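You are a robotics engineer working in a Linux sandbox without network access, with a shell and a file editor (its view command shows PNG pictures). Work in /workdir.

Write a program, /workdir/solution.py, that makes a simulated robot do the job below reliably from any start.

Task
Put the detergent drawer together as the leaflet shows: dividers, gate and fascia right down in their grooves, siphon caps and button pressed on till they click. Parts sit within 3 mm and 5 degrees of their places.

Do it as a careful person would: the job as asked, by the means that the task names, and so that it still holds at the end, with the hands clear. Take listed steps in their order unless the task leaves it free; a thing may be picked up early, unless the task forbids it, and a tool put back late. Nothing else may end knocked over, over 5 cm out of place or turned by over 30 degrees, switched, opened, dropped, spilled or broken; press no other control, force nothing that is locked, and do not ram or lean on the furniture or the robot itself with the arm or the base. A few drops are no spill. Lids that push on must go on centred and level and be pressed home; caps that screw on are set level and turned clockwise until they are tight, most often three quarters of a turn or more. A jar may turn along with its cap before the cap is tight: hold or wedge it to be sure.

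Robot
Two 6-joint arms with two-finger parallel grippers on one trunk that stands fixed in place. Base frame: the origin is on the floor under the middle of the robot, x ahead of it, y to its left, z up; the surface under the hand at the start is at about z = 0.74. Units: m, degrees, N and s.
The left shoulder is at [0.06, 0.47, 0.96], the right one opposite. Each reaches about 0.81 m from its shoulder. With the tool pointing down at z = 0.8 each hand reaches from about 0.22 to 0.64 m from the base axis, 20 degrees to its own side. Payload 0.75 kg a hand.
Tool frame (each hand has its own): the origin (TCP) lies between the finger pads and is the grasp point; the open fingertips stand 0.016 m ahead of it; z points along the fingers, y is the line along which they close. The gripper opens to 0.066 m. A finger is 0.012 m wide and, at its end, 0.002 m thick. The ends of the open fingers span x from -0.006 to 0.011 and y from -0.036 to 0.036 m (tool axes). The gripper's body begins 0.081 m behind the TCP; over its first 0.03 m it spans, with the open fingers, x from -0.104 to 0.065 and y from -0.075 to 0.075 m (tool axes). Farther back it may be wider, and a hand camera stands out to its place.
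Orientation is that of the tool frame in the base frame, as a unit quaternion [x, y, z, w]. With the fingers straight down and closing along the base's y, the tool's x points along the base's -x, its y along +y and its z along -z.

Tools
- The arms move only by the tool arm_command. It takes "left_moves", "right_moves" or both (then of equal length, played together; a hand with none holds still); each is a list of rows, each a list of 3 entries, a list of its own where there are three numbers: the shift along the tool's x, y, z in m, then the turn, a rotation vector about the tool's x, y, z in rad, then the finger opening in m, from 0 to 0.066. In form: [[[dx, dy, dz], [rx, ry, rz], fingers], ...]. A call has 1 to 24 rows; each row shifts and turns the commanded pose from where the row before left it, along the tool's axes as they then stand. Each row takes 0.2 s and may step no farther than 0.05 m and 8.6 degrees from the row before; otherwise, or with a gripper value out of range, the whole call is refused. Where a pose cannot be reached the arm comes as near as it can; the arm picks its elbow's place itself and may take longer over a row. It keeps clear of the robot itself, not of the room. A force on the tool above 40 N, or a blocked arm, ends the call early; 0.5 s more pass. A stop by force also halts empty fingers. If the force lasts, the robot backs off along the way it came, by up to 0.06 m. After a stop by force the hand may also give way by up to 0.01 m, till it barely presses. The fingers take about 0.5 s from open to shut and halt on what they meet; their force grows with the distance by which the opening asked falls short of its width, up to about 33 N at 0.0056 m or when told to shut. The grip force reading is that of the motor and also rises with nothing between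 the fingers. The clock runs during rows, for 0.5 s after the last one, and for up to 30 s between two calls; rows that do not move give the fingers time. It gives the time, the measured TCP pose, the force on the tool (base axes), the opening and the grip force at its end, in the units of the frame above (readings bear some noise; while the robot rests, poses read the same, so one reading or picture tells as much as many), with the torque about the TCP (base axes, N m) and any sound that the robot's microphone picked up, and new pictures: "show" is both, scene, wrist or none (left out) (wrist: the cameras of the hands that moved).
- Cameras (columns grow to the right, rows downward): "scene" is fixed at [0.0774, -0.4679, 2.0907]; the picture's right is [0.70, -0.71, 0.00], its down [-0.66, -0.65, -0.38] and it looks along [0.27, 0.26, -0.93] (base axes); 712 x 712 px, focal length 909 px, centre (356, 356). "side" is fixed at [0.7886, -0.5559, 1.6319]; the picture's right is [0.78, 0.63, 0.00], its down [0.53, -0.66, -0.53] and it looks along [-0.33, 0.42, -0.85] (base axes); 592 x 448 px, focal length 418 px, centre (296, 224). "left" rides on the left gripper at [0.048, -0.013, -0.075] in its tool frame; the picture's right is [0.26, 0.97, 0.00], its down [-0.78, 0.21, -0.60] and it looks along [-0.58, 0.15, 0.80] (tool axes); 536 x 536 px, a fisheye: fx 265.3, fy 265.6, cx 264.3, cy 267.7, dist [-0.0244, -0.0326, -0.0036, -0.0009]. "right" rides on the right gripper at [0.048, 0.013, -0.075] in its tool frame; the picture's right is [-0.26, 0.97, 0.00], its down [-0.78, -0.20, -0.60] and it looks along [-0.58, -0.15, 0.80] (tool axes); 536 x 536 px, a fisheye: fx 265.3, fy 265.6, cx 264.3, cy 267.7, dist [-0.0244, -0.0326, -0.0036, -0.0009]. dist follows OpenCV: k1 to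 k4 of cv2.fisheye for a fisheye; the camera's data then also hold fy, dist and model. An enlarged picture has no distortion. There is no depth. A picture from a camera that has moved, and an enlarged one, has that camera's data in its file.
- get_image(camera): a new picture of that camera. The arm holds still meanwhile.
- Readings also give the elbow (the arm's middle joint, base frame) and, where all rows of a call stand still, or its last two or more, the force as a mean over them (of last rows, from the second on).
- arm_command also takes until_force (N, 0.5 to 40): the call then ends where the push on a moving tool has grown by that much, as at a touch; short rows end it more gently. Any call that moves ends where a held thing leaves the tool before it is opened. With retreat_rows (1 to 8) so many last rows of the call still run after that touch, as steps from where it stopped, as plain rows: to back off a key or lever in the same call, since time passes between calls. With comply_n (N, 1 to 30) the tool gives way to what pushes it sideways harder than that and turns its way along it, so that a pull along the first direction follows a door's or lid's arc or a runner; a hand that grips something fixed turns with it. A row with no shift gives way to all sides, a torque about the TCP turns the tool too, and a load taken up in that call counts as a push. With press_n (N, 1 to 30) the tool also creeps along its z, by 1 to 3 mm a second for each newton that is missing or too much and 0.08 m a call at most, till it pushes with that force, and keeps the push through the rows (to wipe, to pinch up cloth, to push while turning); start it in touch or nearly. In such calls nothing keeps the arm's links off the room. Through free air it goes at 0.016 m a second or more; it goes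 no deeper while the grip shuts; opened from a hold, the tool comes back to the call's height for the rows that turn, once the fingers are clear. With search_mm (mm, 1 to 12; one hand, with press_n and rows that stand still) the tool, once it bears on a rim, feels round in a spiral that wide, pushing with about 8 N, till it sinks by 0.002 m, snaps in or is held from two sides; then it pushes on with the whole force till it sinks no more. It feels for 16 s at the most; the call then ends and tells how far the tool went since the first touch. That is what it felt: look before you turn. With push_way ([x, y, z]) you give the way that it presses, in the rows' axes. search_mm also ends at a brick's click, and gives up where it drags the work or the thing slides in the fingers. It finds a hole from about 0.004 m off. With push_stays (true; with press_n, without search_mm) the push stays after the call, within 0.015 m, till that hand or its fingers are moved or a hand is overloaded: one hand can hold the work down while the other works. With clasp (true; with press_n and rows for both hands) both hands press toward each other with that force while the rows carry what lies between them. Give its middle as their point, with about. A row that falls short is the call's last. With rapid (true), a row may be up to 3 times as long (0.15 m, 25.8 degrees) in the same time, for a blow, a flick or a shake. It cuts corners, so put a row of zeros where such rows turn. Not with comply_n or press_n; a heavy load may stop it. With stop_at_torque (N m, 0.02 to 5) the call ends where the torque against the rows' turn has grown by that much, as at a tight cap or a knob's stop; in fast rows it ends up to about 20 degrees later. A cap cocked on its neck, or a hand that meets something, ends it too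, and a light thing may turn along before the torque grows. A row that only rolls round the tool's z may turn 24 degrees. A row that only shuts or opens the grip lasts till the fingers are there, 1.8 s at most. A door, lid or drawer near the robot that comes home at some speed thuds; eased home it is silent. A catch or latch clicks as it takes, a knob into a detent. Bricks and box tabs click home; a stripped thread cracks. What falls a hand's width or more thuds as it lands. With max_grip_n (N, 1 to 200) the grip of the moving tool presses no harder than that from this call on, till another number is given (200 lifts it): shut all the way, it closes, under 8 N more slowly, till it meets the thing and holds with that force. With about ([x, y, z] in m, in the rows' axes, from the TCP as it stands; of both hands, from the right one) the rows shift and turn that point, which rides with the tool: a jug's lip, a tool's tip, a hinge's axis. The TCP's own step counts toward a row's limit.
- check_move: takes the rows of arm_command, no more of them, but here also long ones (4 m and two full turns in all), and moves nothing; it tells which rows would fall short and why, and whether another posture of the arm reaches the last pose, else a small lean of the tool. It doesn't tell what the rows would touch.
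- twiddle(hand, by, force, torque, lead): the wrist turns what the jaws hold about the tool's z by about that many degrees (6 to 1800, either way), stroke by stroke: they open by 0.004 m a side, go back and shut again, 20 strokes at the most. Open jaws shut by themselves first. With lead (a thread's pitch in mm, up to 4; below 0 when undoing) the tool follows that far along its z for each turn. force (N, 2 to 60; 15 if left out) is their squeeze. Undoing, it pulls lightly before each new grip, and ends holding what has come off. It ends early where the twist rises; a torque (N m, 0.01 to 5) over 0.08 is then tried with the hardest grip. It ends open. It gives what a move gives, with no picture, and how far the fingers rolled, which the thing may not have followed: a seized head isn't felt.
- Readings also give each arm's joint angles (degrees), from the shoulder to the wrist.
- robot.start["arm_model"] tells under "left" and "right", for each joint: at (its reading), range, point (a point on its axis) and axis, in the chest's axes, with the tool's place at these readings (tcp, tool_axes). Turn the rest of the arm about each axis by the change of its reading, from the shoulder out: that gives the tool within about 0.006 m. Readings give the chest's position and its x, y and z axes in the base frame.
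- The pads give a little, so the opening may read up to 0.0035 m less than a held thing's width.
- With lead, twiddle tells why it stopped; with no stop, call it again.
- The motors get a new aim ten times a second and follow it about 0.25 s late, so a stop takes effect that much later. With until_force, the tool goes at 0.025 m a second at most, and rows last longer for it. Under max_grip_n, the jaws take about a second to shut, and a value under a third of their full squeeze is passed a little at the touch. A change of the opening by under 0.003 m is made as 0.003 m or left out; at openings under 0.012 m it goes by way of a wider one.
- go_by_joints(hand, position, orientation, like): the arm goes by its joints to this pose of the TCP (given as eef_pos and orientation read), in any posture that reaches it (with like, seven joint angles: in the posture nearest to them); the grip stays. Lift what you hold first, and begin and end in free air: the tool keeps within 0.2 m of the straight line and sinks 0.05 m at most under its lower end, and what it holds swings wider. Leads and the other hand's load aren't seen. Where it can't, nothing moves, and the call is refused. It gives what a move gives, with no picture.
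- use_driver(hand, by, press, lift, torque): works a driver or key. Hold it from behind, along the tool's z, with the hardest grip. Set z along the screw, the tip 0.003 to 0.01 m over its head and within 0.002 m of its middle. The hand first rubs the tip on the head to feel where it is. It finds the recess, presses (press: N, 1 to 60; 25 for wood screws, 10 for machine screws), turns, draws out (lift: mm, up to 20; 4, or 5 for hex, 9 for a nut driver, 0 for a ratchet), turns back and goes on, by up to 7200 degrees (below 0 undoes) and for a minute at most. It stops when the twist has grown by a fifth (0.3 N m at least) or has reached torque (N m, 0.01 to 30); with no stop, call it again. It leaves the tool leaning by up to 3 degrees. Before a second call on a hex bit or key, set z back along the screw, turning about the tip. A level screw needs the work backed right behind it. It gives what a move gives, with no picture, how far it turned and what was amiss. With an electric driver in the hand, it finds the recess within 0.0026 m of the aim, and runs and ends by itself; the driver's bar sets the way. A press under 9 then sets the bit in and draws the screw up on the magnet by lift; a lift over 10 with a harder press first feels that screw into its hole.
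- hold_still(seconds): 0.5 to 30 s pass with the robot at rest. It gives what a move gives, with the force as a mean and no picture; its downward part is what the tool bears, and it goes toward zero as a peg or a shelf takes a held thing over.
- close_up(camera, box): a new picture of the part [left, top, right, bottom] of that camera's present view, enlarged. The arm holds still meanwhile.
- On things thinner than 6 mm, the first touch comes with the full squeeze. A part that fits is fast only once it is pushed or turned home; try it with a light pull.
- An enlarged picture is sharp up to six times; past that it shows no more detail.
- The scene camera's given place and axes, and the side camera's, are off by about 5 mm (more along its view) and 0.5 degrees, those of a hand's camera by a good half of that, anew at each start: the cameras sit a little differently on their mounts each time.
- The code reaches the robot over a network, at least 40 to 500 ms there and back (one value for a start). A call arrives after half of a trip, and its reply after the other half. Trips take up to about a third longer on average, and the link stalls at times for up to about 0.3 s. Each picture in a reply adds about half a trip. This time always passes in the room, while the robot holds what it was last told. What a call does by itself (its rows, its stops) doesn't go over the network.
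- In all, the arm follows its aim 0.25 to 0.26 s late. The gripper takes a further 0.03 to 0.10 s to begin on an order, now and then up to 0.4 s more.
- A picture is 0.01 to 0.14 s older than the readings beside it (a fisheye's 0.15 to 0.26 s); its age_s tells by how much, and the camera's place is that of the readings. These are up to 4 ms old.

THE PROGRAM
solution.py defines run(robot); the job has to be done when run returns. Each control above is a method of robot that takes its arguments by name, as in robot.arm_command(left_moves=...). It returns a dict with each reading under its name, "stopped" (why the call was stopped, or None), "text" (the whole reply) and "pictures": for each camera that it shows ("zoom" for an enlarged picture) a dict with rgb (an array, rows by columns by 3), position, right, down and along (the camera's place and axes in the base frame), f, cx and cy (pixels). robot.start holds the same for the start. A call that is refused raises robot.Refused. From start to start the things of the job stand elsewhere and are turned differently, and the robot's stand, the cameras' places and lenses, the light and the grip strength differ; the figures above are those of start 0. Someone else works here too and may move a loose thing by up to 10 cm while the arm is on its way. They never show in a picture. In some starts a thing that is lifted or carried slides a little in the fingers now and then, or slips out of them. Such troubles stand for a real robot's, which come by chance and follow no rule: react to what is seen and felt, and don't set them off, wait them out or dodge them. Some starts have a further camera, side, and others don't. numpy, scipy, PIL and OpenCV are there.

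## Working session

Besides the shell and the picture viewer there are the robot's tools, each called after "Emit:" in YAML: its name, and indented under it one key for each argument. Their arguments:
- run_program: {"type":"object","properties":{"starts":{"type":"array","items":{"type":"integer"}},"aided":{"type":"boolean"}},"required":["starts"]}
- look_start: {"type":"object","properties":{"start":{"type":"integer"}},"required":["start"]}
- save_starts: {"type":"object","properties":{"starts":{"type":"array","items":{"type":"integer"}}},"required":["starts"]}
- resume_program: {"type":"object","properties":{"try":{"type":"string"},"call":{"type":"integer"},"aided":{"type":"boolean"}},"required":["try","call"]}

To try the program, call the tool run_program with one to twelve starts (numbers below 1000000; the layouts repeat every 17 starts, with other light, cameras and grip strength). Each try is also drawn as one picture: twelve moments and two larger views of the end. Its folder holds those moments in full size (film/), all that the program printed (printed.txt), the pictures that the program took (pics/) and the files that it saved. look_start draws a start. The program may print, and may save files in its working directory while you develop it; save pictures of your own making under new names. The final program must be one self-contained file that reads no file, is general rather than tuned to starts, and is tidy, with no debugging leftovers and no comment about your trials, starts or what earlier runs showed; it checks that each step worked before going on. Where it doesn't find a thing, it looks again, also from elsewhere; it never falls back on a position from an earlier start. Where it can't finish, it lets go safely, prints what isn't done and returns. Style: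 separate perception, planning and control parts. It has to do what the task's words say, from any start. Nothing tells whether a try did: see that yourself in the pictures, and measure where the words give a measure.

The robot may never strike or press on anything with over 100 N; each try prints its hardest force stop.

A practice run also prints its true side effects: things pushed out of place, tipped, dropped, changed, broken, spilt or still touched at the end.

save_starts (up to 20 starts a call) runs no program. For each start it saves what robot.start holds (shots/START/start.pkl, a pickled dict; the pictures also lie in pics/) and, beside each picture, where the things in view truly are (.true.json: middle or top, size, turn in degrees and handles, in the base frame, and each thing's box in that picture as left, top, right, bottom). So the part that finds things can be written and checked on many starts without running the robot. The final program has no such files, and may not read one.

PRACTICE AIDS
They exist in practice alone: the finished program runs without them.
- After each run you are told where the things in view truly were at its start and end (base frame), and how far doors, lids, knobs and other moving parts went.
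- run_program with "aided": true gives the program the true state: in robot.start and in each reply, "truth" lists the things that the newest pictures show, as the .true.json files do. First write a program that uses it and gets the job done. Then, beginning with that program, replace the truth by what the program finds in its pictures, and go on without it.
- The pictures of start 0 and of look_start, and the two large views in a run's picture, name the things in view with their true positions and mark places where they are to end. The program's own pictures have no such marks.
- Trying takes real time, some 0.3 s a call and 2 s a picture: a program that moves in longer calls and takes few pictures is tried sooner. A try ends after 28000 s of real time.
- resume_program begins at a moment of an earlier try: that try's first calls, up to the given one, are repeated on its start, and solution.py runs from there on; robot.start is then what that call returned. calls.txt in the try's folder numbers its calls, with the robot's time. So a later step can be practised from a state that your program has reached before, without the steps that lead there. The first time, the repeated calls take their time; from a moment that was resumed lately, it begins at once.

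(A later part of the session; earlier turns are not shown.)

```bash
cd /workdir && cat src/50_planning.py src/60_arm.py src/35_calibration.py src/20_kinematics.py
```

```text
# ======================================================================================
# Planning
# ======================================================================================

class Relief:
    """How high things stand over each spot of the table."""

    LOW, SHAPE = np.array([-0.1, -0.9]), (1100, 1700)

    def __init__(self, bodies):
        self.height = np.full(self.SHAPE, TABLE, np.float32)
        for body in bodies:
            for solid in body.solids:
                self._add(solid, body.frame.world())
        self._grown = {}

    def _add(self, solid, T):
        corners = (apply(T, solid.corners)[:, :2] - self.LOW) / MM
        low = np.clip(np.floor(corners.min(0)), 0, self.SHAPE).astype(int)
        high = np.clip(np.ceil(corners.max(0)) + 1, 0, self.SHAPE).astype(int)
        spots = np.moveaxis(np.mgrid[low[0]:high[0], low[1]:high[1]], 0, -1) * MM + self.LOW
        normals = solid.normals @ T[:3, :3].T
        room = solid.offsets + normals @ T[:3, 3] - spots @ normals[:, :2].T
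        slope = np.where(np.abs(normals[:, 2]) < 1e-6, 1e-6, normals[:, 2])
        top, bottom = (room / slope)[..., slope > 0].min(-1), (room / slope)[..., slope < 0].max(-1)
        patch = self.height[low[0]:high[0], low[1]:high[1]]
        patch[:] = np.where(top >= bottom, np.maximum(patch, top), patch)

    def under(self, points, margin):
        """The greatest height within so many millimetres of each point."""
        if margin not in self._grown:
            disc = cv2.getStructuringElement(cv2.MORPH_ELLIPSE, (2 * margin + 1,) * 2)
            self._grown[margin] = cv2.dilate(self.height, disc)
        cells = np.clip(np.rint((points[..., :2] - self.LOW) / MM).astype(int), 0, np.array(self.SHAPE) - 1)
        return self._grown[margin][cells[..., 0], cells[..., 1]]

    def overlap(self, poses, points, margin):
        """For each pose, how far these points of it must rise to be clear."""
        placed = points @ np.swapaxes(poses[:, :3, :3], 1, 2) + poses[:, None, :3, 3]
        return (self.under(placed, margin) - placed[..., 2]).max(1)

    def rise(self, tools, openings, margin):
        """For each tool pose, how far the gripper must rise to be clear, by a margin in millimetres."""
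        gaps = np.broadcast_to(openings, len(tools))[:, None, None] / 2 * FINGER_SIDES[:, None] * Y
        return np.maximum(self.overlap(tools, FINGER_POINTS + gaps, margin),
                          self.overlap(tools, HAND_POINTS, 6 + margin) + (2 + margin) * MM)


MARGINS = (1, 2, 4)
LEAST_SLACK = 4.5
ROOM_TO_LEAVE = 0.010


def lean(tools):
    return np.degrees(np.arccos(np.clip(-tools[..., 2, 2], -1, 1)))


def trunk_clearance(arm, readings):
    """How far the hand stays from the bar in front of the trunk and from its arm's own foot."""
    x, y, z = np.moveaxis(readings[:, :3, :3] @ HAND_CORNERS.T + readings[:, :3, 3:], 1, 0)
    radius = np.hypot(x - arm.kinematics.shoulder[0], y - arm.kinematics.shoulder[1])
    return np.minimum(np.maximum(x - 0.18, z - 0.845), np.maximum(radius - 0.11, z - 0.95)).min(1)


def reach_quality(arm, tools):
    """From 0 for poses that the arm takes with ease, down to -inf for those out of its reach."""
    readings = tools.reshape(-1, 4, 4) @ inverse(nudged(np.eye(4), arm.calibration.error(arm.q)))
    quality = np.full(len(readings), -np.inf)
    slack = arm.kinematics.slack(arm.kinematics.solve(readings))
    rows = np.flatnonzero(slack > LEAST_SLACK)
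    readings = readings[rows]
    clearance = trunk_clearance(arm, readings)
    readings[:, 2, 3] += 0.05
    slack = np.minimum(slack[rows], arm.kinematics.slack(arm.kinematics.solve(readings)))
    strain = 3 * ((1 - ramp(slack, 8, 22)) ** 2 + 1 - ramp(slack, LEAST_SLACK, 8) + (1 - ramp(clearance, 0, 0.03)) ** 2)
    quality[rows] = np.where((slack > LEAST_SLACK) & (clearance > 0), -strain, -np.inf)
    return quality.reshape(tools.shape[:-2]) - (lean(tools) / 50) ** 2


def level_enough(tools):
    return (lean(tools) < 62) & (np.abs(tools[..., 2, 1]) < 0.35)


def taking_quality(tools, grips, around, with_it):
    """How freely the gripper gets to these grips; around is the relief without the thing."""
    quality = np.full(len(tools), -np.inf)
    rows = np.flatnonzero(level_enough(tools))
    for margin in MARGINS:
        if len(rows):
            wide = grips.widths[rows] + grips.rooms[rows]
            rise = np.maximum(with_it.rise(tools[rows], wide, margin), around.rise(tools[rows], grips.widths[rows], margin))
            rows = rows[rise < 0.0007]
            quality[rows] = -2.0 / margin
    return quality - grips.penalties - 4 * np.abs(tools[:, 2, 1])


def leaving_quality(tools, widths, around, limit):
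    """How freely the gripper can let go at these poses or at most limit above them, and how far above."""
    quality, height = np.full(len(tools), -np.inf), np.zeros(len(tools))
    rows = np.flatnonzero(level_enough(tools))
    for margin in MARGINS:
        if len(rows):
            rise = np.max([around.rise(tools[rows], widths[rows] + room, margin) for room in (0, ROOM_TO_LEAVE)], 0)
            rows, rise = rows[rise < limit], np.maximum(rise[rise < limit], 0)
            value = -2.0 / margin - 1.5 * rise / limit
            better = value > quality[rows]
            quality[rows[better]], height[rows[better]] = value[better], rise[better]
    return quality, height


def sight_quality(arm, name, grips):
    """How well the hand's camera sees the foot of a thing held so; the fascia hides its channels from the front."""
    kind = KINDS[name]
    foot = kind.corners[kind.corners[:, 2] < kind.corners[:, 2].min() + 0.007]
    points = (foot - grips.poses[:, None, :3, 3]) @ grips.poses[:, :3, :3]
    eye, axis = arm.camera.nominal[:3, 3], arm.camera.nominal[:3, 2]
    rays = unit(points - eye)
    ahead = np.cross(rays, FINGERTIP + 0.005 * X - eye)[..., 1] < 0
    angle = np.where(ahead, np.degrees(np.arccos(rays @ axis)), 90).min(1)
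    hidden = (name == "fascia") * (placed(grips.poses, eye[None])[:, 0, 0] < -0.006)
    return np.where(grips.seats, -4 * ramp(angle, 35, 60) - 2 * hidden, -np.inf)


class Choice:
    """The grips with which an arm can take a thing, or the one with which it holds it."""

    def __init__(self, arm, thing, grips, quality):
        self.arm, self.thing, self.grips, self.quality = arm, thing, grips, quality

    def tools(self, goal):
        """The tool's poses for each of the thing's turns at the goal (rows) and each grip."""
        return (goal @ self.thing.kind.twins)[:, None] @ self.grips.poses

    def leaving(self, goal, relief, limit):
        tools = self.tools(goal)
        widths = np.tile(self.grips.widths, len(tools))
        return [a.reshape(tools.shape[:2]) for a in leaving_quality(tools.reshape(-1, 4, 4), widths, relief, limit)]


def choices_for(arms, things, bodies):
    """All ways to come by one of these things; one that is in a hand already leaves no other."""
    for arm in arms:
        if arm.holds in things:
            grip = gather([(inverse(arm.holds.frame.T), arm.width + 0.001, 0.0, 0.0, arm.holds.may_seat)])
            return [Choice(arm, arm.holds, grip, np.zeros(1))]
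    found, with_it = [], Relief(bodies)
    for thing in things:
        grips = GRIPS[thing.name]
        tools = thing.pose() @ grips.poses
        free = taking_quality(tools, grips, Relief([body for body in bodies if body is not thing]), with_it)
        for arm in arms:
            quality = (free + reach_quality(arm, tools)).reshape(thing.kind.turns, -1)
            usable = np.flatnonzero(quality.max(0) > -np.inf)
            rows = quality.argmax(0)[usable] * quality.shape[1] + usable
            if len(rows) and (not arm.holds or arm.holds.name == thing.name):
                found.append(Choice(arm, thing, grips[rows], quality.ravel()[rows]))
    return found


class Plan:
    """Which arm takes a thing with which grip, and where the thing is to go."""

    def __init__(self, quality, choice, index, goal):
        self.quality, self.arm, self.thing, self.goal = quality, choice.arm, choice.thing, goal
        self.grip, self.width, self.room, _, self.seats = choice.grips[index].columns


def plan_move(choices, goal, relief, limit, by_sight=True):
    """The best way to bring one of the things to a pose, or to let it go at most limit above; or None."""
    best = None
    for choice in choices:
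        quality = choice.quality + choice.leaving(goal, relief, limit)[0] + reach_quality(choice.arm, choice.tools(goal))
        if by_sight:
            quality += sight_quality(choice.arm, choice.thing.name, choice.grips)
        twin, index = np.unravel_index(quality.argmax(), quality.shape)
        if quality.max() > (best.quality if best else -np.inf):
            best = Plan(quality.max(), choice, index, goal @ choice.thing.kind.twins[twin])
    return best


def pressing_tools(arm, tops, yaws):
    """Poses that put the shut fingertips on these points, leaning away from the shoulder, and their quality."""
    outward = unit((tops - arm.kinematics.shoulder) * (1, 1, 0))
    tilts = np.radians([0, 6, 12, 18, 25, 35])
    leans = Rotation.from_rotvec((np.cross(outward, Z)[:, None] * tilts[:, None]).reshape(-1, 3)).as_matrix()
    turns = (leans[:, None] @ np.array([rot(Z, yaw) @ DOWN for yaw in yaws])).reshape(len(tops), -1, 3, 3)
    tools = np.tile(np.eye(4), turns.shape[:2] + (1, 1))
    tools[..., :3, :3], tools[..., :3, 3] = turns, tops[:, None] - turns @ FINGERTIP
    return tools, reach_quality(arm, tools) - (lean(tools) / 12) ** 2


def plan_press(arms, top, relief, across=None):
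    """The arm and the tool's pose that best press on a point; on an edge the fingertips lie across it."""
    best = (-np.inf, None, None)
    for arm in arms:
        tools, quality = (a[0] for a in pressing_tools(arm, top[None] + 0.003 * Z, ALL_ROUND))
        quality -= 300 * np.maximum(relief.rise(tools, 0, 3), 0) + np.abs(tools[:, 2, 1])
        quality -= 0.1 * np.abs(arm.kinematics.solve(tools) - arm.q).sum(1)
        if across is not None:
            quality += 2 * np.abs(tools[:, :3, 0] @ across)
        if quality.max() > best[0]:
            best = quality.max(), arm, tools[quality.argmax()]
    return best[1:]


def plan_way(arm, goal, relief):
    """Joint postures that take the tool, and what it holds, up, across and down to a pose."""
    def postures(a, b):
        count = int(np.abs((b - a) / np.radians([6, 5, 6, 7, 7, 7.5])).max()) + 1
        return [a + (b - a) * (k + 1) / count for k in range(count)]

    def upright(a, b):
        count = int(abs(b[2, 3] - a[2, 3]) / 0.02) + 1
        return [arm.calibration.joints_for(between(a, b, (k + 1) / count)) for k in range(count)]

    start = arm.tool()
    lowest = min(start[2, 3], goal[2, 3])
    for height in np.arange(lowest, max(TABLE + 0.3, lowest + 0.01), 0.02):
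        first, last = (shifted(T, Z * max(height - T[2, 3], 0)) for T in (start, goal))
        across = postures(arm.calibration.joints_for(first), arm.calibration.joints_for(last))
        tools = np.array([first] + [arm.calibration.true_pose(q) for q in across])
        tools = np.array([between(a, b, share) for a, b in zip(tools, tools[1:]) for share in (0, 0.5)] + [last])
        rise = relief.rise(tools, arm.opening, 14)
        if arm.holds:
            rise = np.maximum(rise, relief.overlap(tools @ arm.holds.frame.T, arm.holds.kind.skin, 14))
        if rise.max() < -0.025:
            break
    return (upright(start, first) if height > start[2, 3] else []) + across + (
        upright(last, goal) if height > goal[2, 3] else [])
# ======================================================================================
# Control: one arm
# ======================================================================================

class Arm:
    """Moves one tool to true poses, through its calibration and against its joints' friction."""

    def __init__(self, robot, side):
        self.robot, self.side = robot, side
        start, model = robot.start, robot.start["arm_model"][side]
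        self.kinematics = Kinematics(model, np.array(start["chest position"]))
        reading = pose(start[side + "_eef_pos"], Rotation.from_matrix(np.transpose(model["tool_axes"])).as_matrix())
        self.q = self.kinematics.solve(reading)
        self.calibration = Calibration(self.kinematics, self.q)
        self.frame = Frame(reading)
        self.camera = HandCamera(robot, side, self.frame, reading)
        self.command, self.anchored, self.reply = reading, False, start
        self.opening = self.width = min(start[side + "_width"], WIDEST)
        self.holds, self.held_width, self.sounds, self.trim = None, 0.0, "", np.zeros(6)
        inward = rot(Z, -92 if side == "left" else 92)
        self.rest = pose(self.kinematics.shoulder + inward @ (0.25, 0, 0.11), inward @ DOWN)

    def tool(self):
        return self.frame.T

    def force(self):
        return np.array(self.reply.get(self.side + "_mean force", self.reply[self.side + "_wrist_force"]))

    def take_reading(self, reading):
        self.q = self.kinematics.solve(reading)
        self.calibration.move_to(self.q)
        self.frame.T = self.calibration.true_pose(self.q)

    def reading_for(self, T):
        return self.kinematics.forward(self.calibration.joints_for(T))

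    def _read(self, reply):
        self.reply, self.width = reply, reply[self.side + "_width"]
        self.sounds += " ".join(line for line in reply["text"].splitlines() if line.startswith("heard"))
        if "heard" in reply["text"]: note("SOUND", [l for l in reply["text"].splitlines() if "heard" in l])  #DEV
        R = Rotation.from_quat(reply[self.side + "_orientation"]).as_matrix()
        self.take_reading(pose(reply[self.side + "_eef_pos"], R))

    def _call(self, rows, **options):
        """Plays rows, and raises Trouble unless they ran to their end."""
        self._read(self.robot.arm_command(**{self.side + "_moves": rows}, **options))
        if self.reply["stopped"] or "out of reach" in self.reply["text"]:
            note("STOPPED", self.side, self.reply["stopped"], self.force(), [l for l in self.reply["text"].splitlines() if "reach" in l])  #DEV
            self.command, self.anchored = self.kinematics.forward(self.q), False
            raise Trouble("the %s arm was stopped: %s" % (self.side, self.reply["stopped"] or "out of reach"))

    def has(self, width):
        """Whether the shut fingers hold something about that wide."""
        return max(0.0007, width - 0.0045) < self.width < width + 0.003

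    def send(self, commands, **options):
        """Takes the commanded pose through these poses, one a row as far as their steps allow."""
        rows, ends = [], [self.command]
        for goal in commands:
            start = ends[-1]
            distance, angle = gap(start, goal)
            count = int(max(distance / 0.048, angle / 8.3)) + 1
            for k in range(count):
                end = between(start, goal, (k + 1) / count)
                step = np.round(difference(ends[-1], end), 4)
                rows.append([step[:3].tolist(), step[3:].tolist(), self.opening])
                ends.append(nudged(ends[-1], step))
        for first in range(0, len(rows), 24):
            self.command = ends[min(first + 24, len(rows))]
            self._call(rows[first:first + 24], **options)

    def grip(self, opening):
        self.opening = float(np.clip(opening, 0, WIDEST))
        self.send([self.command] * 2)

    def softness(self, q):
        """For each joint: how far it sags from its command, and how far friction makes it trail."""
        T, points, _ = self.kinematics.links(q)
        lever = norm((0.6 * points[3] + 0.4 * T[:3, 3] - points[0])[:2])
        return (np.radians([0, 2.5 * lever - 0.2, 0.5, 0, 0.05, 0]),
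                np.radians([0.12, 1.3 * lever + 0.08, 0.4, 0.15, 0.15, 0.05]))

    def anchor(self):
        """Gives the arm its present pose as an absolute command, from which rows can be counted."""
        T = self.kinematics.forward(self.q - self.softness(self.q)[0])
        self._read(self.robot.go_by_joints(hand=self.side, position=T[:3, 3].tolist(),
                                           orientation=Rotation.from_matrix(T[:3, :3]).as_quat().tolist(),
                                           like=self.reply[self.side + "_joint angles"]))
        self.command, self.anchored = T, True

    def follow(self, path, ease=True):
        """Goes through joint postures, one a row, and then eases the strain on the joints."""
        path = np.array(path)
        if self.kinematics.slack(path).min() < min(1.5, self.kinematics.slack(self.q) - 1):
            raise Trouble("the %s arm cannot go that way" % self.side)
        ways = np.clip(np.diff(np.vstack([self.q, path]), axis=0) * len(path) / np.radians(0.06), -1, 1)
        strained = [(self.q, 0.7 * ways[0]), *zip(path, ways)]
        if ease:
            strained += [strained[-1]] * 2 + [(path[-1], 0)]
        commands = []
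        for q, way in strained:
            sag, drag = self.softness(q)
            commands.append(self.kinematics.forward(q - sag + way * drag))
        self.send(commands)

    def line(self, goal, speed=0.06, ease=True):
        """Takes the tool along a straight line, at about this speed."""
        start = self.tool()
        distance, angle = gap(start, goal)
        count = int(max(distance, np.radians(angle) * 0.25) / (0.2 * speed)) + 1
        path = [self.calibration.joints_for(between(start, goal, (k + 1) / count)) for k in range(count)]
        self.follow(path, ease)

    def aim(self, goal, way, point, gain, back=0.012):
        """Backs off, comes onto the goal along a way, and trims the next try by the miss of a point of the tool."""
        target = turned(shifted(goal, self.trim[:3]), exp_rot(self.trim[3:]), apply(goal, point) + self.trim[:3])
        distances = np.r_[back, np.linspace(back, 0, int(back / 0.003) + 1)]
        self.follow([self.calibration.joints_for(shifted(target, -d * way)) for d in distances], ease=False)
        miss = np.r_[apply(goal, point) - apply(self.tool(), point), log_rot(goal[:3, :3] @ self.tool()[:3, :3].T)]
        note("  aim", miss / MM_DEG, self.force())  #DEV
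        self.trim = np.clip(self.trim + gain * miss, -6 * MM_DEG * (1, 1, 1, 0.3, 0.3, 0.3), 6 * MM_DEG * (1, 1, 1, 0.3, 0.3, 0.3))

    def advance(self, shift, speed=0.01, **options):
        """Goes on by a shift, leaving the strain in the joints as it is."""
        shift = self.reading_for(shifted(self.tool(), shift))[:3, 3] - self.reading_for(self.tool())[:3, 3]
        count = int(norm(shift) / (0.2 * speed)) + 1
        self.send([shifted(self.command, shift * (k + 1) / count) for k in range(count)], **options)

    def press(self, force, seconds):
        """Pushes straight down with this force."""
        way = self.reading_for(shifted(self.tool(), -0.01 * Z))[:3, 3] - self.reading_for(self.tool())[:3, 3]
        self.anchored = False
        self.send([self.command] * int(seconds / 0.2), press_n=force,
                  push_way=unit(way @ self.command[:3, :3]).tolist())
class Calibration:
    """Learns where a tool truly is, given its readings, from what its camera sees.

    The error is a sum of joint offsets, offsets fixed in the room and in the tool, a part that
    drifts as the posture changes, and play, which any small move may change.
    """

    STEADY = np.r_[np.radians([1.0, 1.2, 1.5, 3.0, 3.0, 3.0]), [0.012, 0.012, 0.008], np.radians([0.7] * 3),
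                   np.full(3, 0.003), np.radians([0.7] * 3)]
    DRIFT = np.r_[np.full(3, 0.0018), np.radians([0.6] * 3)]
    PLAY = np.r_[np.full(3, 0.0006), np.radians([0.3] * 3)]

    def __init__(self, kinematics, q):
        self.kinematics, self.q = kinematics, q
        self.state = np.zeros(30)
        self.covariance = np.diag(np.r_[self.STEADY, self.DRIFT, self.PLAY] ** 2)

    def _fading(self, q):
        way = np.degrees(norm(q - self.q))
        return np.r_[np.ones(18), np.full(6, np.exp(-way / 60)), np.full(6, np.exp(-way / 1.5))]

    def _basis(self, q):
        R = self.kinematics.forward(q)[:3, :3]
        room = np.kron(np.eye(2), R.T)
        J = self.kinematics.jacobian(q)
        return np.hstack([J, room, np.eye(6), room, room])

    def error(self, q):
        return self._basis(q) @ (self.state * self._fading(q))

    def true_pose(self, q):
        return nudged(self.kinematics.forward(q), self.error(q))

    def joints_for(self, T):
        """The joint readings at which the tool truly stands at T."""
        q = self.kinematics.solve(T)
        for _ in range(5):
            q = self.kinematics.solve(T @ inverse(nudged(np.eye(4), self.error(q))))
        return q

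    def move_to(self, q):
        fading = self._fading(q)
        fresh = np.r_[np.zeros(18), self.DRIFT, self.PLAY] ** 2 * (1 - fading ** 2)
        self.state = self.state * fading
        self.covariance = self.covariance * np.outer(fading, fading) + np.diag(fresh)
        self.q = q

    def uncertainty(self):
        A = self._basis(self.q)
        return A @ self.covariance @ A.T

    def learn(self, T, covariance):
        """Takes in a fit of the tool's pose that began from this calibration's own belief."""
        A, prior = self._basis(self.q), self.uncertainty()
        gain = self.covariance @ A.T @ np.linalg.inv(prior)
        self.state = self.state + gain @ (difference(self.kinematics.forward(self.q), T) - A @ self.state)
        self.covariance = self.covariance - 0.97 * gain @ (prior - covariance) @ gain.T
# ======================================================================================
# The arm's joints
# ======================================================================================

class Kinematics:
    """One arm: turn, shoulder, elbow, forearm roll, wrist and tool roll, in radians."""

    def __init__(self, model, chest):
        points = np.array(model["point"]) + chest
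        self.shoulder = points[1]
        upper = points[3] - points[1]
        self.upper, self.fore = norm(upper), norm(points[5] - points[3])
        self.hand = norm(np.array(model["tcp"]) + chest - points[5])
        outward = np.cross(model["axis"][1], Z)
        self.bend = np.arctan2(upper @ outward, upper[2]) - np.radians(model["at"][1])
        self.limits = np.radians(np.delete(model["range"], 2, axis=0))
        sense = np.sign(model["axis"][0][2])
        self.sense = np.array([sense, 1, 1, sense, 1, sense])

    def from_reading(self, angles):
        return np.radians(np.delete(angles, 2)) * self.sense

    def links(self, q):
        """The tool's pose, and a point and the direction of each joint's axis."""
        base = exp_rot(Z * q[0])
        elbow = self.shoulder + self.upper * (base @ exp_rot(Y * (q[1] + self.bend)))[:, 2]
        forearm = base @ exp_rot(Y * (q[1] + q[2]))
        wrist = elbow + self.fore * forearm[:, 2]
        rolled = forearm @ exp_rot(Z * q[3])
        R = rolled @ exp_rot(Y * q[4]) @ exp_rot(Z * q[5])
        points = np.array([self.shoulder, self.shoulder, elbow, wrist, wrist, wrist])
        axes = np.array([Z, base[:, 1], base[:, 1], forearm[:, 2], rolled[:, 1], R[:, 2]])
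        return pose(wrist + self.hand * R[:, 2], R), points, axes

    def forward(self, q):
        return self.links(q)[0]

    def jacobian(self, q):
        """Nudge of the tool for a turn of each joint."""
        T, points, axes = self.links(q)
        return np.c_[np.cross(axes, T[:3, 3] - points) @ T[:3, :3], axes @ T[:3, :3]].T

    def solve(self, T):
        """Joint angles for poses (..., 4, 4); out of reach the arm is stretched toward them."""
        R = T[..., :3, :3]
        wrist = T[..., :3, 3] - self.hand * R[..., 2] - self.shoulder
        turn = np.arctan2(wrist[..., 1], wrist[..., 0])
        reach = np.minimum(norm(wrist, axis=-1), self.upper + self.fore - 0.002)
        slant = np.arctan2(np.hypot(wrist[..., 0], wrist[..., 1]), wrist[..., 2])
        spare = (self.upper ** 2 - self.fore ** 2) / reach
        upper = slant - np.arccos(np.clip((reach + spare) / (2 * self.upper), -1, 1))
        fore = slant + np.arccos(np.clip((reach - spare) / (2 * self.fore), -1, 1))
        c, s, cf, sf = np.cos(turn), np.sin(turn), np.cos(fore), np.sin(fore)
        forearm = np.stack([np.stack([c * cf, s * cf, -sf], -1), np.stack([-s, c, 0 * c], -1),
                            np.stack([c * sf, s * sf, cf], -1)], -2)
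        W = forearm @ R
        return np.stack([turn, upper - self.bend, fore - upper + self.bend,
                         np.arctan2(W[..., 1, 2], W[..., 0, 2]), np.arccos(np.clip(W[..., 2, 2], -1, 1)),
                         np.arctan2(W[..., 2, 1], -W[..., 2, 0])], -1)

    def slack(self, q):
        """Degrees to the nearest joint limit, stretched elbow or straight wrist."""
        room = np.minimum(q - self.limits[:, 0], self.limits[:, 1] - q)
        elbow = (q[..., 2] - self.bend - np.radians(10)) / 2
        wrist = q[..., 4] - np.radians(14)
        return np.degrees(np.minimum(np.minimum(room.min(-1), elbow), wrist))
```

```bash
cd /workdir && cat src/55_stations.py src/25_shapes.py
```

```text
MODEL_PLACE = flat_pose(0.4, 0, TABLE, 0)
POOR = -7.5


def flat_poses(xs, ys, yaws):
    """A grid of poses on the table."""
    poses = np.tile(np.array([flat_pose(0, 0, TABLE, yaw) for yaw in yaws]), (len(xs), len(ys), 1, 1, 1))
    poses[..., 0, 3], poses[..., 1, 3] = xs[:, None, None], ys[:, None]
    return poses


def footprint(corners):
    """Points, a centimetre apart, over the rectangle that these corners cover."""
    low, high = corners.min(0), corners.max(0)
    xs, ys = (np.linspace(a, b, int((b - a) / 0.01) + 2) for a, b in zip(low[:2], high[:2]))
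    return np.array(box(xs, ys, (0,)))


def placed(poses, points):
    return np.swapaxes(poses[..., :3, :3] @ points.T + poses[..., :3, 3:], -1, -2)


def as_far_as(steps, step):
    """The relief of the drawer, at a model place, with all that the leaflet puts in before this step."""
    parts = [Thing(s.name, MODEL_PLACE @ s.seat) for s in steps[:steps.index(step)]]
    return Relief([Thing("drawer", MODEL_PLACE)] + parts)


def step_quality(step, choices, relief, arms, stations):
    """How well a step can be done with the drawer at each of these stations."""
    best = np.full(len(stations), -np.inf)
    for choice in choices:
        quality = choice.quality + choice.leaving(MODEL_PLACE @ step.seat, relief, step.release)[0]
        quality = (quality + sight_quality(choice.arm, step.name, choice.grips)).ravel()
        rows = np.argsort(-quality)[:80]
        rows = rows[quality[rows] > -np.inf]
        if len(rows):
            tools = stations[:, None] @ choice.tools(step.seat).reshape(-1, 4, 4)[rows]
            best = np.maximum(best, (quality[rows] + reach_quality(choice.arm, tools)).max(1))
    if step.clicks:
        tops = placed(stations, apply(step.seat, KINDS[step.name].top[None]))[:, 0]
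        best += np.max([pressing_tools(arm, tops, (0, 180))[1].max(1) for arm in arms], 0)
    return best


class Stations:
    """Places to which the drawer can be slid, on a grid through the place where it stands."""

    CELL, TURN = 0.015, 10

    def __init__(self, world):
        drawer = world.drawer
        (x, y), yaw = drawer.pose()[:2, 3], heading(drawer.pose()[:3, 0])
        steps = [np.arange(min(round((low - at) / self.CELL), -1), max(round((high - at) / self.CELL), 1) + 1)
                 for at, low, high in ((x, 0.29, 0.56), (y, -0.22, 0.16))]
        steps.append(np.arange(-180, 180, self.TURN) // self.TURN)
        self.here = tuple(-axis[0] for axis in steps)
        self.axes = x + steps[0] * self.CELL, y + steps[1] * self.CELL, yaw + steps[2] * self.TURN
        self.poses = flat_poses(*self.axes)
        self.world = world
        self.relief = Relief([body for body in world.obstacles() if body not in world.with_parts(drawer)])
        outline = footprint(drawer.kind.corners)
        self.outline = outline[(np.abs(outline) > np.abs(outline).max(0) - 0.002)[:, :2].any(1)]
        self.crowding = self._crowding(self.poses, self.outline)

    def _crowding(self, poses, outline):
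        """From 0 with room all round, over 1 close to something, to 100 in its way or off the table."""
        points = placed(poses, outline)
        low, near, wide = (self.relief.under(points, margin).max(-1) - TABLE for margin in (2, 9, 25))
        inside = (points[..., 0] - self.world.edge[0] - self.world.edge[1] * points[..., 1]).min(-1)
        return 100.0 * ((low > 0.002) | (inside < 0.005)) + (near > 0.002) + 2 * (wide > 0.03) + (inside < 0.03)

    def qualities(self, step, choices, relief, arms):
        """How well a step can be done at every third station."""
        chosen = (self.crowding < 100) & (np.indices(self.crowding.shape).sum(0) % 3 == sum(self.here) % 3)
        chosen[self.here] = True
        quality = np.full(chosen.shape, -np.inf)
        quality[chosen] = step_quality(step, choices, relief, arms, self.poses[chosen])
        if step.name == "fascia":
            crowding = self._crowding(self.poses[chosen], footprint(apply(step.seat, KINDS[step.name].corners)))
            quality[chosen] -= np.where(crowding < 100, crowding, np.inf)
        return quality

    def _tolls(self, choices):
        """For the best grips on the drawer: what it costs to be at each station with it."""
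        ranked = sorted(((quality, choice, k) for choice in choices for k, quality in enumerate(choice.quality)),
                        key=lambda grip: -grip[0])[:60]
        near = ndimage.binary_dilation(self.crowding < 100) | (np.abs(
            np.moveaxis(np.indices(self.crowding.shape), 0, -1) - self.here).max(-1) < 3)
        tolls = np.full((len(ranked),) + near.shape, np.inf, np.float32)
        for toll, (_, choice, k) in zip(tolls, ranked):
            toll[near] = 1 + 2 * self.crowding[near] - reach_quality(choice.arm, self.poses[near] @ choice.grips.poses[k])
        return ranked, tolls / 100

    def plan_slide(self, choices, qualities):
        """A grip on the drawer, and its way to where the first of the steps can be done and all suit best; or None."""
        if not choices:
            return None
        overall = 0.3 * self.crowding
        for rank, quality in enumerate(q for q in qualities if q.max() > -np.inf):
            overall = overall + (0.85 ** (rank - 1) if rank else 2) * np.clip(quality.max() - quality, 0.7, 5 if rank else 10)
        possible = qualities[0] > -np.inf
        ranked, tolls = self._tolls(choices)
        costs = np.full(tolls.shape, np.inf, np.float32)
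        costs[(slice(None),) + self.here] = [-0.5 * quality for quality, _, _ in ranked]
        for _ in range(40):
            neighbours = ndimage.minimum_filter(costs, footprint=ndimage.generate_binary_structure(3, 1)[None], mode="nearest")
            costs = np.minimum(costs, neighbours + tolls)
        cells = np.moveaxis(np.indices(possible.shape), 0, -1)
        ideal = cells.reshape(-1, 3)[np.argmin(np.where(possible, overall, np.inf))]
        total = costs + np.where(possible, overall, 1000 + self.crowding + np.abs(cells - ideal).sum(-1))
        grip, *cell = np.unravel_index(total.argmin(), total.shape)
        way = [tuple(cell)]
        while way[-1] != self.here:
            around = [tuple(np.clip(np.add(way[-1], move), 0, np.array(possible.shape) - 1)) for move in box(*[(-1, 0, 1)] * 3)]
            way.append(min(around, key=lambda cell: costs[grip][cell]))
        if len(way) == 1:
            return None
        marks = np.array([[axis[k] for axis, k in zip(self.axes, cell)] for cell in way[::-1]])
        marks[1:-1] = (marks[:-2] + 2 * marks[1:-1] + marks[2:]) / 4
        plan = Plan(-total.min(), ranked[grip][1], ranked[grip][2], self.poses[tuple(cell)])
        plan.way = [flat_pose(x, y, TABLE, yaw) for x, y, yaw in marks]
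        return plan


def free_spots(world, relief, kind, rest):
    """Poses in which a thing rests so on a level spot, and how much room there is around each."""
    spots = flat_poses(np.arange(0.27, 0.6, 0.025), np.arange(-0.5, 0.5, 0.025), np.arange(0, 360, 22.5)).reshape(-1, 4, 4)
    T = kind.resting(rest, 0, 0, 0)
    points = placed(spots, footprint(apply(T, kind.corners)))
    floor = ground(world.boards, spots[:, :3, 3])
    flat = (relief.under(points, 10).max(1) < floor + 0.002) & (relief.under(points, 1).min(1) > floor - 0.002)
    flat &= points[..., 0].min(1) > world.edge[0] + 0.04
    goals = spots[flat] @ T
    goals[:, 2, 3] += floor[flat] - TABLE
    quality = -sum(ramp(relief.under(points[flat], margin).max(1) - floor[flat], 0.003, 0.04) for margin in (20, 35))
    quality -= 2 * ramp(np.abs(goals[:, 1, 3]), 0.3, 0.5)
    rows = np.argsort(-quality + 0.3 * np.random.default_rng(0).random(len(quality)))[:1200]
    return goals[rows], quality[rows]


def plan_setting_down(arms, step, choices, step_relief, world):
    """A way to put a part down so that it can be taken to its seat from there; or None."""
    kind, grips = KINDS[step.name], GRIPS[step.name]
    thing = max(choices, key=lambda choice: choice.quality.max()).thing
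    choices = [choice for choice in choices if choice.thing is thing]
    others = [body for body in world.obstacles() if body is not thing]
    relief = Relief(others)
    onward = leaving_quality(MODEL_PLACE @ step.seat @ grips.poses, grips.widths, step_relief, step.release)[0]
    onward = np.tile(onward.reshape(kind.turns, -1).max(0), kind.turns)
    offers = []
    for rest in kind.steady:
        T = kind.resting(rest, 0, 0, 0)
        goals, quality = free_spots(world, relief, kind, rest)
        again = taking_quality(MODEL_PLACE @ T @ grips.poses, grips, Relief([]), Relief([Thing(step.name, MODEL_PLACE @ T)]))
        again += onward + sight_quality(arms[0], step.name, grips)
        rows = np.argsort(-again)[:60]
        quality += np.max([(again[rows] + reach_quality(arm, goals[:, None] @ grips.poses[rows])).max(1) for arm in arms], 0)
        there = np.full(len(goals), -np.inf)
        for choice in choices:
            first = (choice.quality + choice.leaving(MODEL_PLACE @ T, Relief([]), 0.002)[0]).ravel()
            rows = np.argsort(-first)[:60]
            tools = goals[:, None] @ choice.tools(np.eye(4)).reshape(-1, 4, 4)[rows]
            there = np.maximum(there, (first[rows] + reach_quality(choice.arm, tools)).max(1))
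        offers += [offer for offer in zip(quality + there, goals) if offer[0] > -np.inf]
    for _, goal in sorted(offers, key=lambda offer: -offer[0])[:40]:
        plan = plan_move(choices, goal, relief, 0.002, by_sight=False)
        if plan:
            there = Thing(step.name, plan.goal)
            if any(np.isfinite(choice.leaving(MODEL_PLACE @ step.seat, step_relief, step.release)[0][:, choice.grips.seats]).any()
                   for choice in choices_for(arms, [there], others + [there])):
                return plan
    return None


def plan_next(world, arms, steps, step, done_before):
    """What to do next for a step: "seat" its part, "slide" the drawer or "set down" the part; and the plan."""
    def want(step):
        loose = [thing for thing in world.named(step.name) if not thing.seated]
        return step, choices_for(arms, loose, world.obstacles()), as_far_as(steps, step), arms

    _, choices, step_relief, _ = wanted = want(step)
    plan = plan_move(choices, world.drawer.pose() @ step.seat, Relief(world.obstacles()), step.release)
    stations = Stations(world)
    quality = stations.qualities(*wanted)
    if not plan:
        quality[stations.here] = -np.inf
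    note("next", step.name, plan and round(plan.quality, 1), quality[stations.here].round(1), "best", quality.max().round(1))  #DEV
    if quality.max() < POOR and choices and "set down" not in done_before:
        detour = plan_setting_down(arms, step, choices, step_relief, world)
        if detour and detour.quality > quality.max() + 1.5:
            return "set down", detour
    if quality[stations.here] < quality.max() - 2.5 and not (plan and "slide" in done_before):
        qualities = [quality] + [stations.qualities(*want(later)) for later in steps[steps.index(step) + 1:]]
        slide = stations.plan_slide(choices_for(arms, [world.drawer], world.obstacles()), qualities)
        if slide:
            return "slide", slide
    if plan:
        return "seat", plan
    detour = plan_setting_down(arms, step, choices, step_relief, world) if choices else None
    if not detour:
        raise Trouble("there is no way to get the %s to its place" % step.name)
    return "set down", detour


def plan_again(world, plan, step):
    """The plan brought up to date with what was seen since; None if it has lost much of its worth."""
    relief = Relief([body for body in world.obstacles() if body is not plan.thing])
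    choices = choices_for([plan.arm], [plan.thing], world.obstacles())
    if step:
        fresh = plan_move(choices, world.drawer.pose() @ step.seat, relief, step.release)
    else:
        fresh = plan_move(choices, plan.goal, relief, 0.002, by_sight=False)
    return fresh if fresh and fresh.quality > plan.quality - 3 else None


def plan_putting_away(world, arm):
    """The best free spot on which to lay down what an arm holds."""
    kind, relief = arm.holds.kind, Relief(world.obstacles())
    choices = choices_for([arm], [arm.holds], [])
    for limit, rest in itertools.product((0.002, 0.02), kind.rests):
        for goal in free_spots(world, relief, kind, rest)[0][:200]:
            plan = plan_move(choices, goal, relief, limit, by_sight=False)
            if plan:
                return plan
    raise Trouble("there is no room to lay down the %s" % arm.holds.name)


def plan_end_views(arm, cap):
    """Tool poses, the best first, from which the hand's camera faces an end of a lying cap."""
    axis, start = cap.pose()[:3, 2], arm.tool()
    eye = arm.camera.frame.world()[:3, 3] - cap.middle()
    offers = []
    for offset in (0.08, -0.08, 0.11, -0.11, 0.14, -0.14):
        shift = (offset * unit(axis * (1, 1, 0)) - eye) * (1, 1, 0)
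        sight = eye + shift - np.sign(offset) * 0.02 * axis
        facing, ahead = np.sign(offset) * unit(sight) @ axis, -unit(sight) @ arm.camera.frame.world()[:3, 2]
        if facing > 0.4 and reach_quality(arm, shifted(start, shift)[None])[0] > -np.inf:
            offers.append((min(facing, 0.55) + 0.3 * min(ahead, 0.8) - norm(shift) / 3, shifted(start, shift)))
    return [tool for _, tool in sorted(offers, key=lambda offer: -offer[0])]


def plan_search(world, arms):
    """Arms and tool poses from which a hand's camera looks down on the boards and on the table between them."""
    spots = [board.middle() for board in world.boards]
    spots += [np.array([x, y, TABLE]) for x in (0.3, 0.5) for y in (-0.4, -0.2, 0, 0.2, 0.4)]
    turns = np.array([pose(rotation=rot(Z, yaw) @ DOWN @ rot(Y, tilt)) for yaw in range(0, 360, 30) for tilt in (0, 15)])
    for spot in spots:
        offers = []
        for arm in arms:
            tools = turns.copy()
            tools[:, :3, 3] = spot - turns[:, :3, :3] @ apply(arm.camera.nominal, (0, -0.05, 0.25))
            offers += [(quality, arm, tool) for quality, tool in zip(reach_quality(arm, tools), tools)
                       if quality > -np.inf and not arm.holds]
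        if offers:
            yield max(offers, key=lambda offer: offer[0])[1:]


class Entry:
    """A held part's way into its guide; poses and shifts of the part are in the drawer's frame."""

    def __init__(self, step, plan, drawer):
        self.step, self.arm, self.thing, self.drawer = step, plan.arm, plan.thing, drawer
        self.goal = inverse(drawer.pose()) @ plan.goal
        self.sight = (self.goal @ inverse(self.thing.frame.T) @ self.arm.camera.frame.T)[:3, 3] - self.goal[:3, 3]
        self.approach = max(step.approaches, key=lambda approach: approach.low @ self.sight)
        self.feet = np.array([self.approach.low, -self.approach.low]) @ self.goal[:3, :3]
        self.hedge(0)

    def hedge(self, plays):
        """Moves the aim along the camera's line of sight, where pictures tell least, by so many times the play."""
        shift = np.r_[unit(self.sight[:2]) * self.approach.play * plays, self.step.entry]
        self.mouth = self.approach.start(shifted(self.goal, shift))

    def way(self):
        return self.drawer.pose()[:3, :3] @ self.approach.way

    def tool_for(self, T):
        return self.drawer.pose() @ T @ inverse(self.thing.frame.T)

    def tool_before(self, distance):
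        return self.tool_for(shifted(self.mouth, -distance * self.approach.way))

    def feet_from(self, T):
        return apply(inverse(self.drawer.pose()) @ self.thing.pose(), self.feet) - apply(T, self.feet)

    def off_line(self):
        """How far the feet, going on as they are, would miss their marks, in shares of the play."""
        misses, way = self.feet_from(self.mouth), self.approach.way
        return np.abs((misses - misses[:, 2:] / way[2] * way)[:, :2] / self.approach.play).max()

    def depth(self):
        return self.step.entry - self.feet_from(self.goal)[:, 2].max()

    def in_guide(self):
        return np.abs(self.feet_from(self.goal)[:, :2]).max() < (0.007 if self.step.clicks else 0.0035)

    def region(self):
        guide = apply(self.drawer.pose() @ self.goal, self.thing.kind.corners)
        return np.vstack([self.thing.corners(), guide, cube(guide.mean(0), 0.04)])

    def detail(self):
        """What to enlarge besides: a small part, or the end of the fascia that enters first."""
        foot = apply(self.drawer.pose() @ self.mouth, self.feet[0])
        if self.step.clicks:
            return np.vstack([self.thing.corners(), cube(foot, 0.006)])
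        if self.step.name == "fascia":
            return cube(foot + 0.02 * Z, 0.025)
# ======================================================================================
# The things of the job (millimetres, origin under the middle of each)
# ======================================================================================

TABLE = 0.74
BOARD = 9 * MM


def solids(tone, *pieces):
    return [Solid(corners, tone) for corners in pieces]


def groove(place, foot, top):
    """Two ribs with a flared mouth; place maps (across, out from the wall, z) to the thing."""
    levels = [(foot, 1.75), (top - 3, 1.75), (top, 3.1)]
    return [[place(side * across, out, z) for z, inner in levels for across in (inner, 4.3) for out in (0, 4)]
            for side in (-1, 1)]


def drawer_shape():
    pieces = [box((-115, 115), (-58, 58), (0, 4))]
    for s in (-1, 1):
        pieces += [box((-115, 115), (55 * s, 58 * s), (4, 48)), box((112 * s, 115 * s), (-55, 55), (4, 48)),
                   box((-115, -112), (58 * s, 63 * s), (0, 44)) + box((-114.2, -112.8), (58 * s, 61 * s), (48,)),
                   box((99 + 4.25 * s, 99 + 8 * s), (-38, -18), (4, 44)),
                   box((94.75, 103.25), (-28 + 6.3 * s, -28 + 10 * s), (4, 44))]
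        pieces += groove(lambda across, out, z: (s * (112 - out), across, z), 4, 48)
    for x, s in GROOVES:
        pieces += groove(lambda across, out, z: (x + across, s * (55 - out), z), 4, 48)
    for x in POSTS:
        pieces += [lathe([(4, 6), (4, 32.8), (2.8, 34)], x, 28), lathe([(7, 4), (7, 6)], x, 28)]
    return solids("white", *pieces)


def long_divider_shape():
    pieces = [box((-111.5, 111.5), (-1.5, 1.5), (0, 44))]
    for x, s in GROOVES:
        pieces += groove(lambda across, out, z: (x + across, s * (1.5 + out), z), 0, 44)
    return solids("white", *pieces)


def fascia_shape():
    """The slab with its finger recess lies at x < 0, the channels for the drawer at x > 0."""
    arc = np.linspace(0, np.pi / 2, 5)

    def rounded(ends, xs):
        return [(x, s * (69 + 6 * np.cos(a)), 35 + t * (29 + 6 * np.sin(a)))
                for x in xs for s in ends for t in (-1, 1) for a in arc]

    front = (-12, -4)
    pieces = [rounded((-1, 1), (-4, 0)), box(front, (-42, 42), (0, 14)), box(front, (-42, 42), (36, 70)),
              box((0, 2.8), (-50, 50), (48, 51))]
    for s in (-1, 1):
        pieces += [rounded((s,), front) + box(front, (42 * s,), (0, 70)),
                   box((0, 7), (63.3 * s, 67 * s), (0, 47)), box((3.5, 7), (58.4 * s, 63.3 * s), (0, 47))]
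    return solids("white", *pieces)


def cover_shape():
    skirts = [box((12 * s, 64 * s), (23.5 * t, 25 * t), (0, 6)) for s in (-1, 1) for t in (-1, 1)]
    return (solids("blue", box((-75, 75), (-29, 29), (6, 8.3)), box((-20, 20), (-2.8, 2.8), (8.3, 21)), *skirts)
            + solids("hole", *(lathe([(12, 8), (12, 8.35)], x) for x in (-55, 55))))


def button_shape():
    head = [(s * (6.1 + r * np.cos(a)), t * (9.1 + r * np.sin(a)), z) for s in (-1, 1) for t in (-1, 1)
            for a in (0, np.pi / 4, np.pi / 2) for r, z in ((0.6, 12), (1.9, 13.3), (1.9, 24.7), (0.6, 26))]
    return solids("orange", head, box((-4, 4), (-6, 6), (2, 12)) + box((-2.8, 2.8), (-4.8, 4.8), (0,)))


def divider_board_shape():
    rails = [box((x + 1.9 * s, x + 7.9 * s), (y - 20, y + 20), (9, 20)) for x, y in RAILS for s in (-1, 1)]
    rails += [box(xs, (-30, 30), (9, 20)) for xs in ((-60, -51), (-82, -73))]
    return solids("wood", box((-110, 110), (-120, 120), (0, 9))) + solids("peg", *rails)


def siphon_board_shape():
    holders = [box((x - 20, x + 20), (85 + 1.9 * s, 85 + 7.9 * s), (9, 20)) for x in (-75, 75) for s in (-1, 1)]
    holders += [lathe([(3.8, 9), (3.8, 19)], x, -70, 12) for x in (-70, 0)] + [box((55, 85), (-85, -55), (9, 22))]
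    return solids("wood", box((-125, 125), (-120, 120), (0, 9))) + solids("peg", *holders)


GROOVES = ((-36, 1), (38, 1), (-10, -1))
POSTS = (1, 75)
RAILS = ((5, 50), (70, 50), (38, -60))


class Kind:
    """A shape, the ways it can rest, and the turns about z that leave it the same."""

    def __init__(self, shape, rests=(), turns=1, stands=True):
        self.solids, self.tone, self.turns = shape, shape[0].tone, turns
        self.corners = np.concatenate([solid.corners for solid in shape])
        self.corners = self.corners[ConvexHull(self.corners).vertices]
        self.centre = (self.corners.min(0) + self.corners.max(0)) / 2
        self.radius = norm(self.corners - self.centre, axis=1).max()
        self.top = self.corners[self.corners[:, 2] > self.corners[:, 2].max() - 1e-4].mean(0)
        mixtures = np.random.default_rng(0).dirichlet(np.full(len(self.corners), 1.5 / len(self.corners)), 500)
        self.skin = np.vstack([self.corners, mixtures @ self.corners])
        self.rests = [np.eye(3)] + [rot(axis, 90) for axis in rests]
        self.steady = self.rests[0 if stands else 1:]
        self.twins = np.array([pose(rotation=rot(Z, 360 * k / turns)) for k in range(turns)])

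    def resting(self, R, x, y, floor):
        """The pose, turned by R, with the middle over (x, y) and the lowest corner on the floor."""
        middle = R @ self.centre
        return pose((x - middle[0], y - middle[1], floor - (self.corners @ R[2]).min()), R)


KINDS = {
    "leaflet": Kind(solids("white", box((-210, 210), (-96, -95), (0,)) + box((-210, 210), (52, 53), (265,)))),
    "drawer": Kind(drawer_shape()),
    "divider board": Kind(divider_board_shape()),
    "siphon board": Kind(siphon_board_shape()),
    "cover": Kind(cover_shape(), (), 2),
    "gate": Kind(solids("blue", box((-26.5, 26.5), (-1.5, 1.5), (0, 40)), box((-11, 11), (-1.5, 1.5), (40, 54))),
                 (X,), 2, stands=False),
    "cap": Kind(solids("green", lathe([(8, 0), (8, 38.5), (6.5, 40)]))
                + solids("hole", lathe([(4.5, -0.05), (4.5, 0.5)])), (Y,), 24),
    "button": Kind(button_shape(), (Y, X), 2, stands=False),
    "fascia": Kind(fascia_shape(), (Y, -Y)),
    "long divider": Kind(long_divider_shape(), (X, -X)),
    "short divider": Kind(solids("grey", box((-26.5, 26.5), (-1.5, 1.5), (0, 44))), (X,), 2, stands=False),
}
FURNITURE = ("drawer", "siphon board", "divider board", "leaflet")


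class Approach:
    """How a part comes at its guide (drawer's axes).

    A plate has hardly any play, so it comes tilted: its low corner enters with room to spare,
    and a slanting descent by depth takes that corner home before the other one enters. With a
    twist, the part's lower edge shears along the drawer's rim and squares the two up.
    """

    def __init__(self, depth, low=(0, 0), tilt=0.0, twist=0.0, aside=(0, 0), slant=(0, 0), play=(0.7, 0.7)):
        self.depth, self.play, self.tilt, self.twist = depth * MM, np.array(play) * MM, tilt, twist
        self.low, self.aside, self.way = np.r_[low, 0] * MM, np.r_[aside, 0] * MM, unit(np.r_[slant, -1.0])

    def start(self, T):
        """The part's pose as its low corner reaches the guide; T is that of a straight descent."""
        R = rot(Z, self.twist) @ rot(unit(np.cross(Z, self.low)), self.tilt)
        return shifted(turned(T, R, T[:3, 3] + self.low), self.aside)


class Step:
    """One step of the leaflet: a part, its seat in the drawer, and the approaches to choose from.

    entry is how high over its seat the part meets its guide, release how high it may be let go.
    """

    def __init__(self, name, seat, yaw, entry, release, approaches, clicks=False):
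        self.name, self.seat, self.clicks = name, flat_pose(*np.array(seat) * MM, yaw), clicks
        self.entry, self.release, self.rests_at, self.approaches = entry * MM, release * MM, 0.002 * clicks, approaches
        self.thing, self.goal, self.failures, self.clicked, self.done = None, None, 0, False, False


def leaflet_steps():
    def across(name, x, side):
        return Step(name, (x, 28.25 * side, 4), 90, 44, 30, [
            Approach(7.5, (0, -26.5 * side), 5, aside=(0, 2.5 * side), slant=(0, -0.8 * side), play=(0.6, 1.1))])

    return [Step("long divider", (0, 0, 4), 0, 44, 30, [
                Approach(9.5, (111.5, 0), 1.6, aside=(-2.3, 0), slant=(0.65, 0), play=(1.2, 0.75))]),
            across("short divider", -36, 1), across("short divider", 38, 1), across("gate", -10, -1),
            Step("cap", (1, 28, 6), 0, 28, 19, [Approach(6)], clicks=True),
            Step("cap", (75, 28, 6), 0, 28, 19, [Approach(6)], clicks=True),
            Step("cover", (38, 28.25, 42), 0, 6, 2, [Approach(4, (60, 0), play=(1.0, 1.1))]),
            Step("button", (99, -28, 32), 0, 12, 5, [Approach(5)], clicks=True),
            Step("fascia", (-115.25, 0, 0), 0, 48, 30, [
                Approach(13, (0, 63 * end), 4, 0.8 * end, (-2.9, 3.2 * end), (0.5, -0.62 * end), (0.8, 0.8))
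                for end in (-1, 1)])]
```

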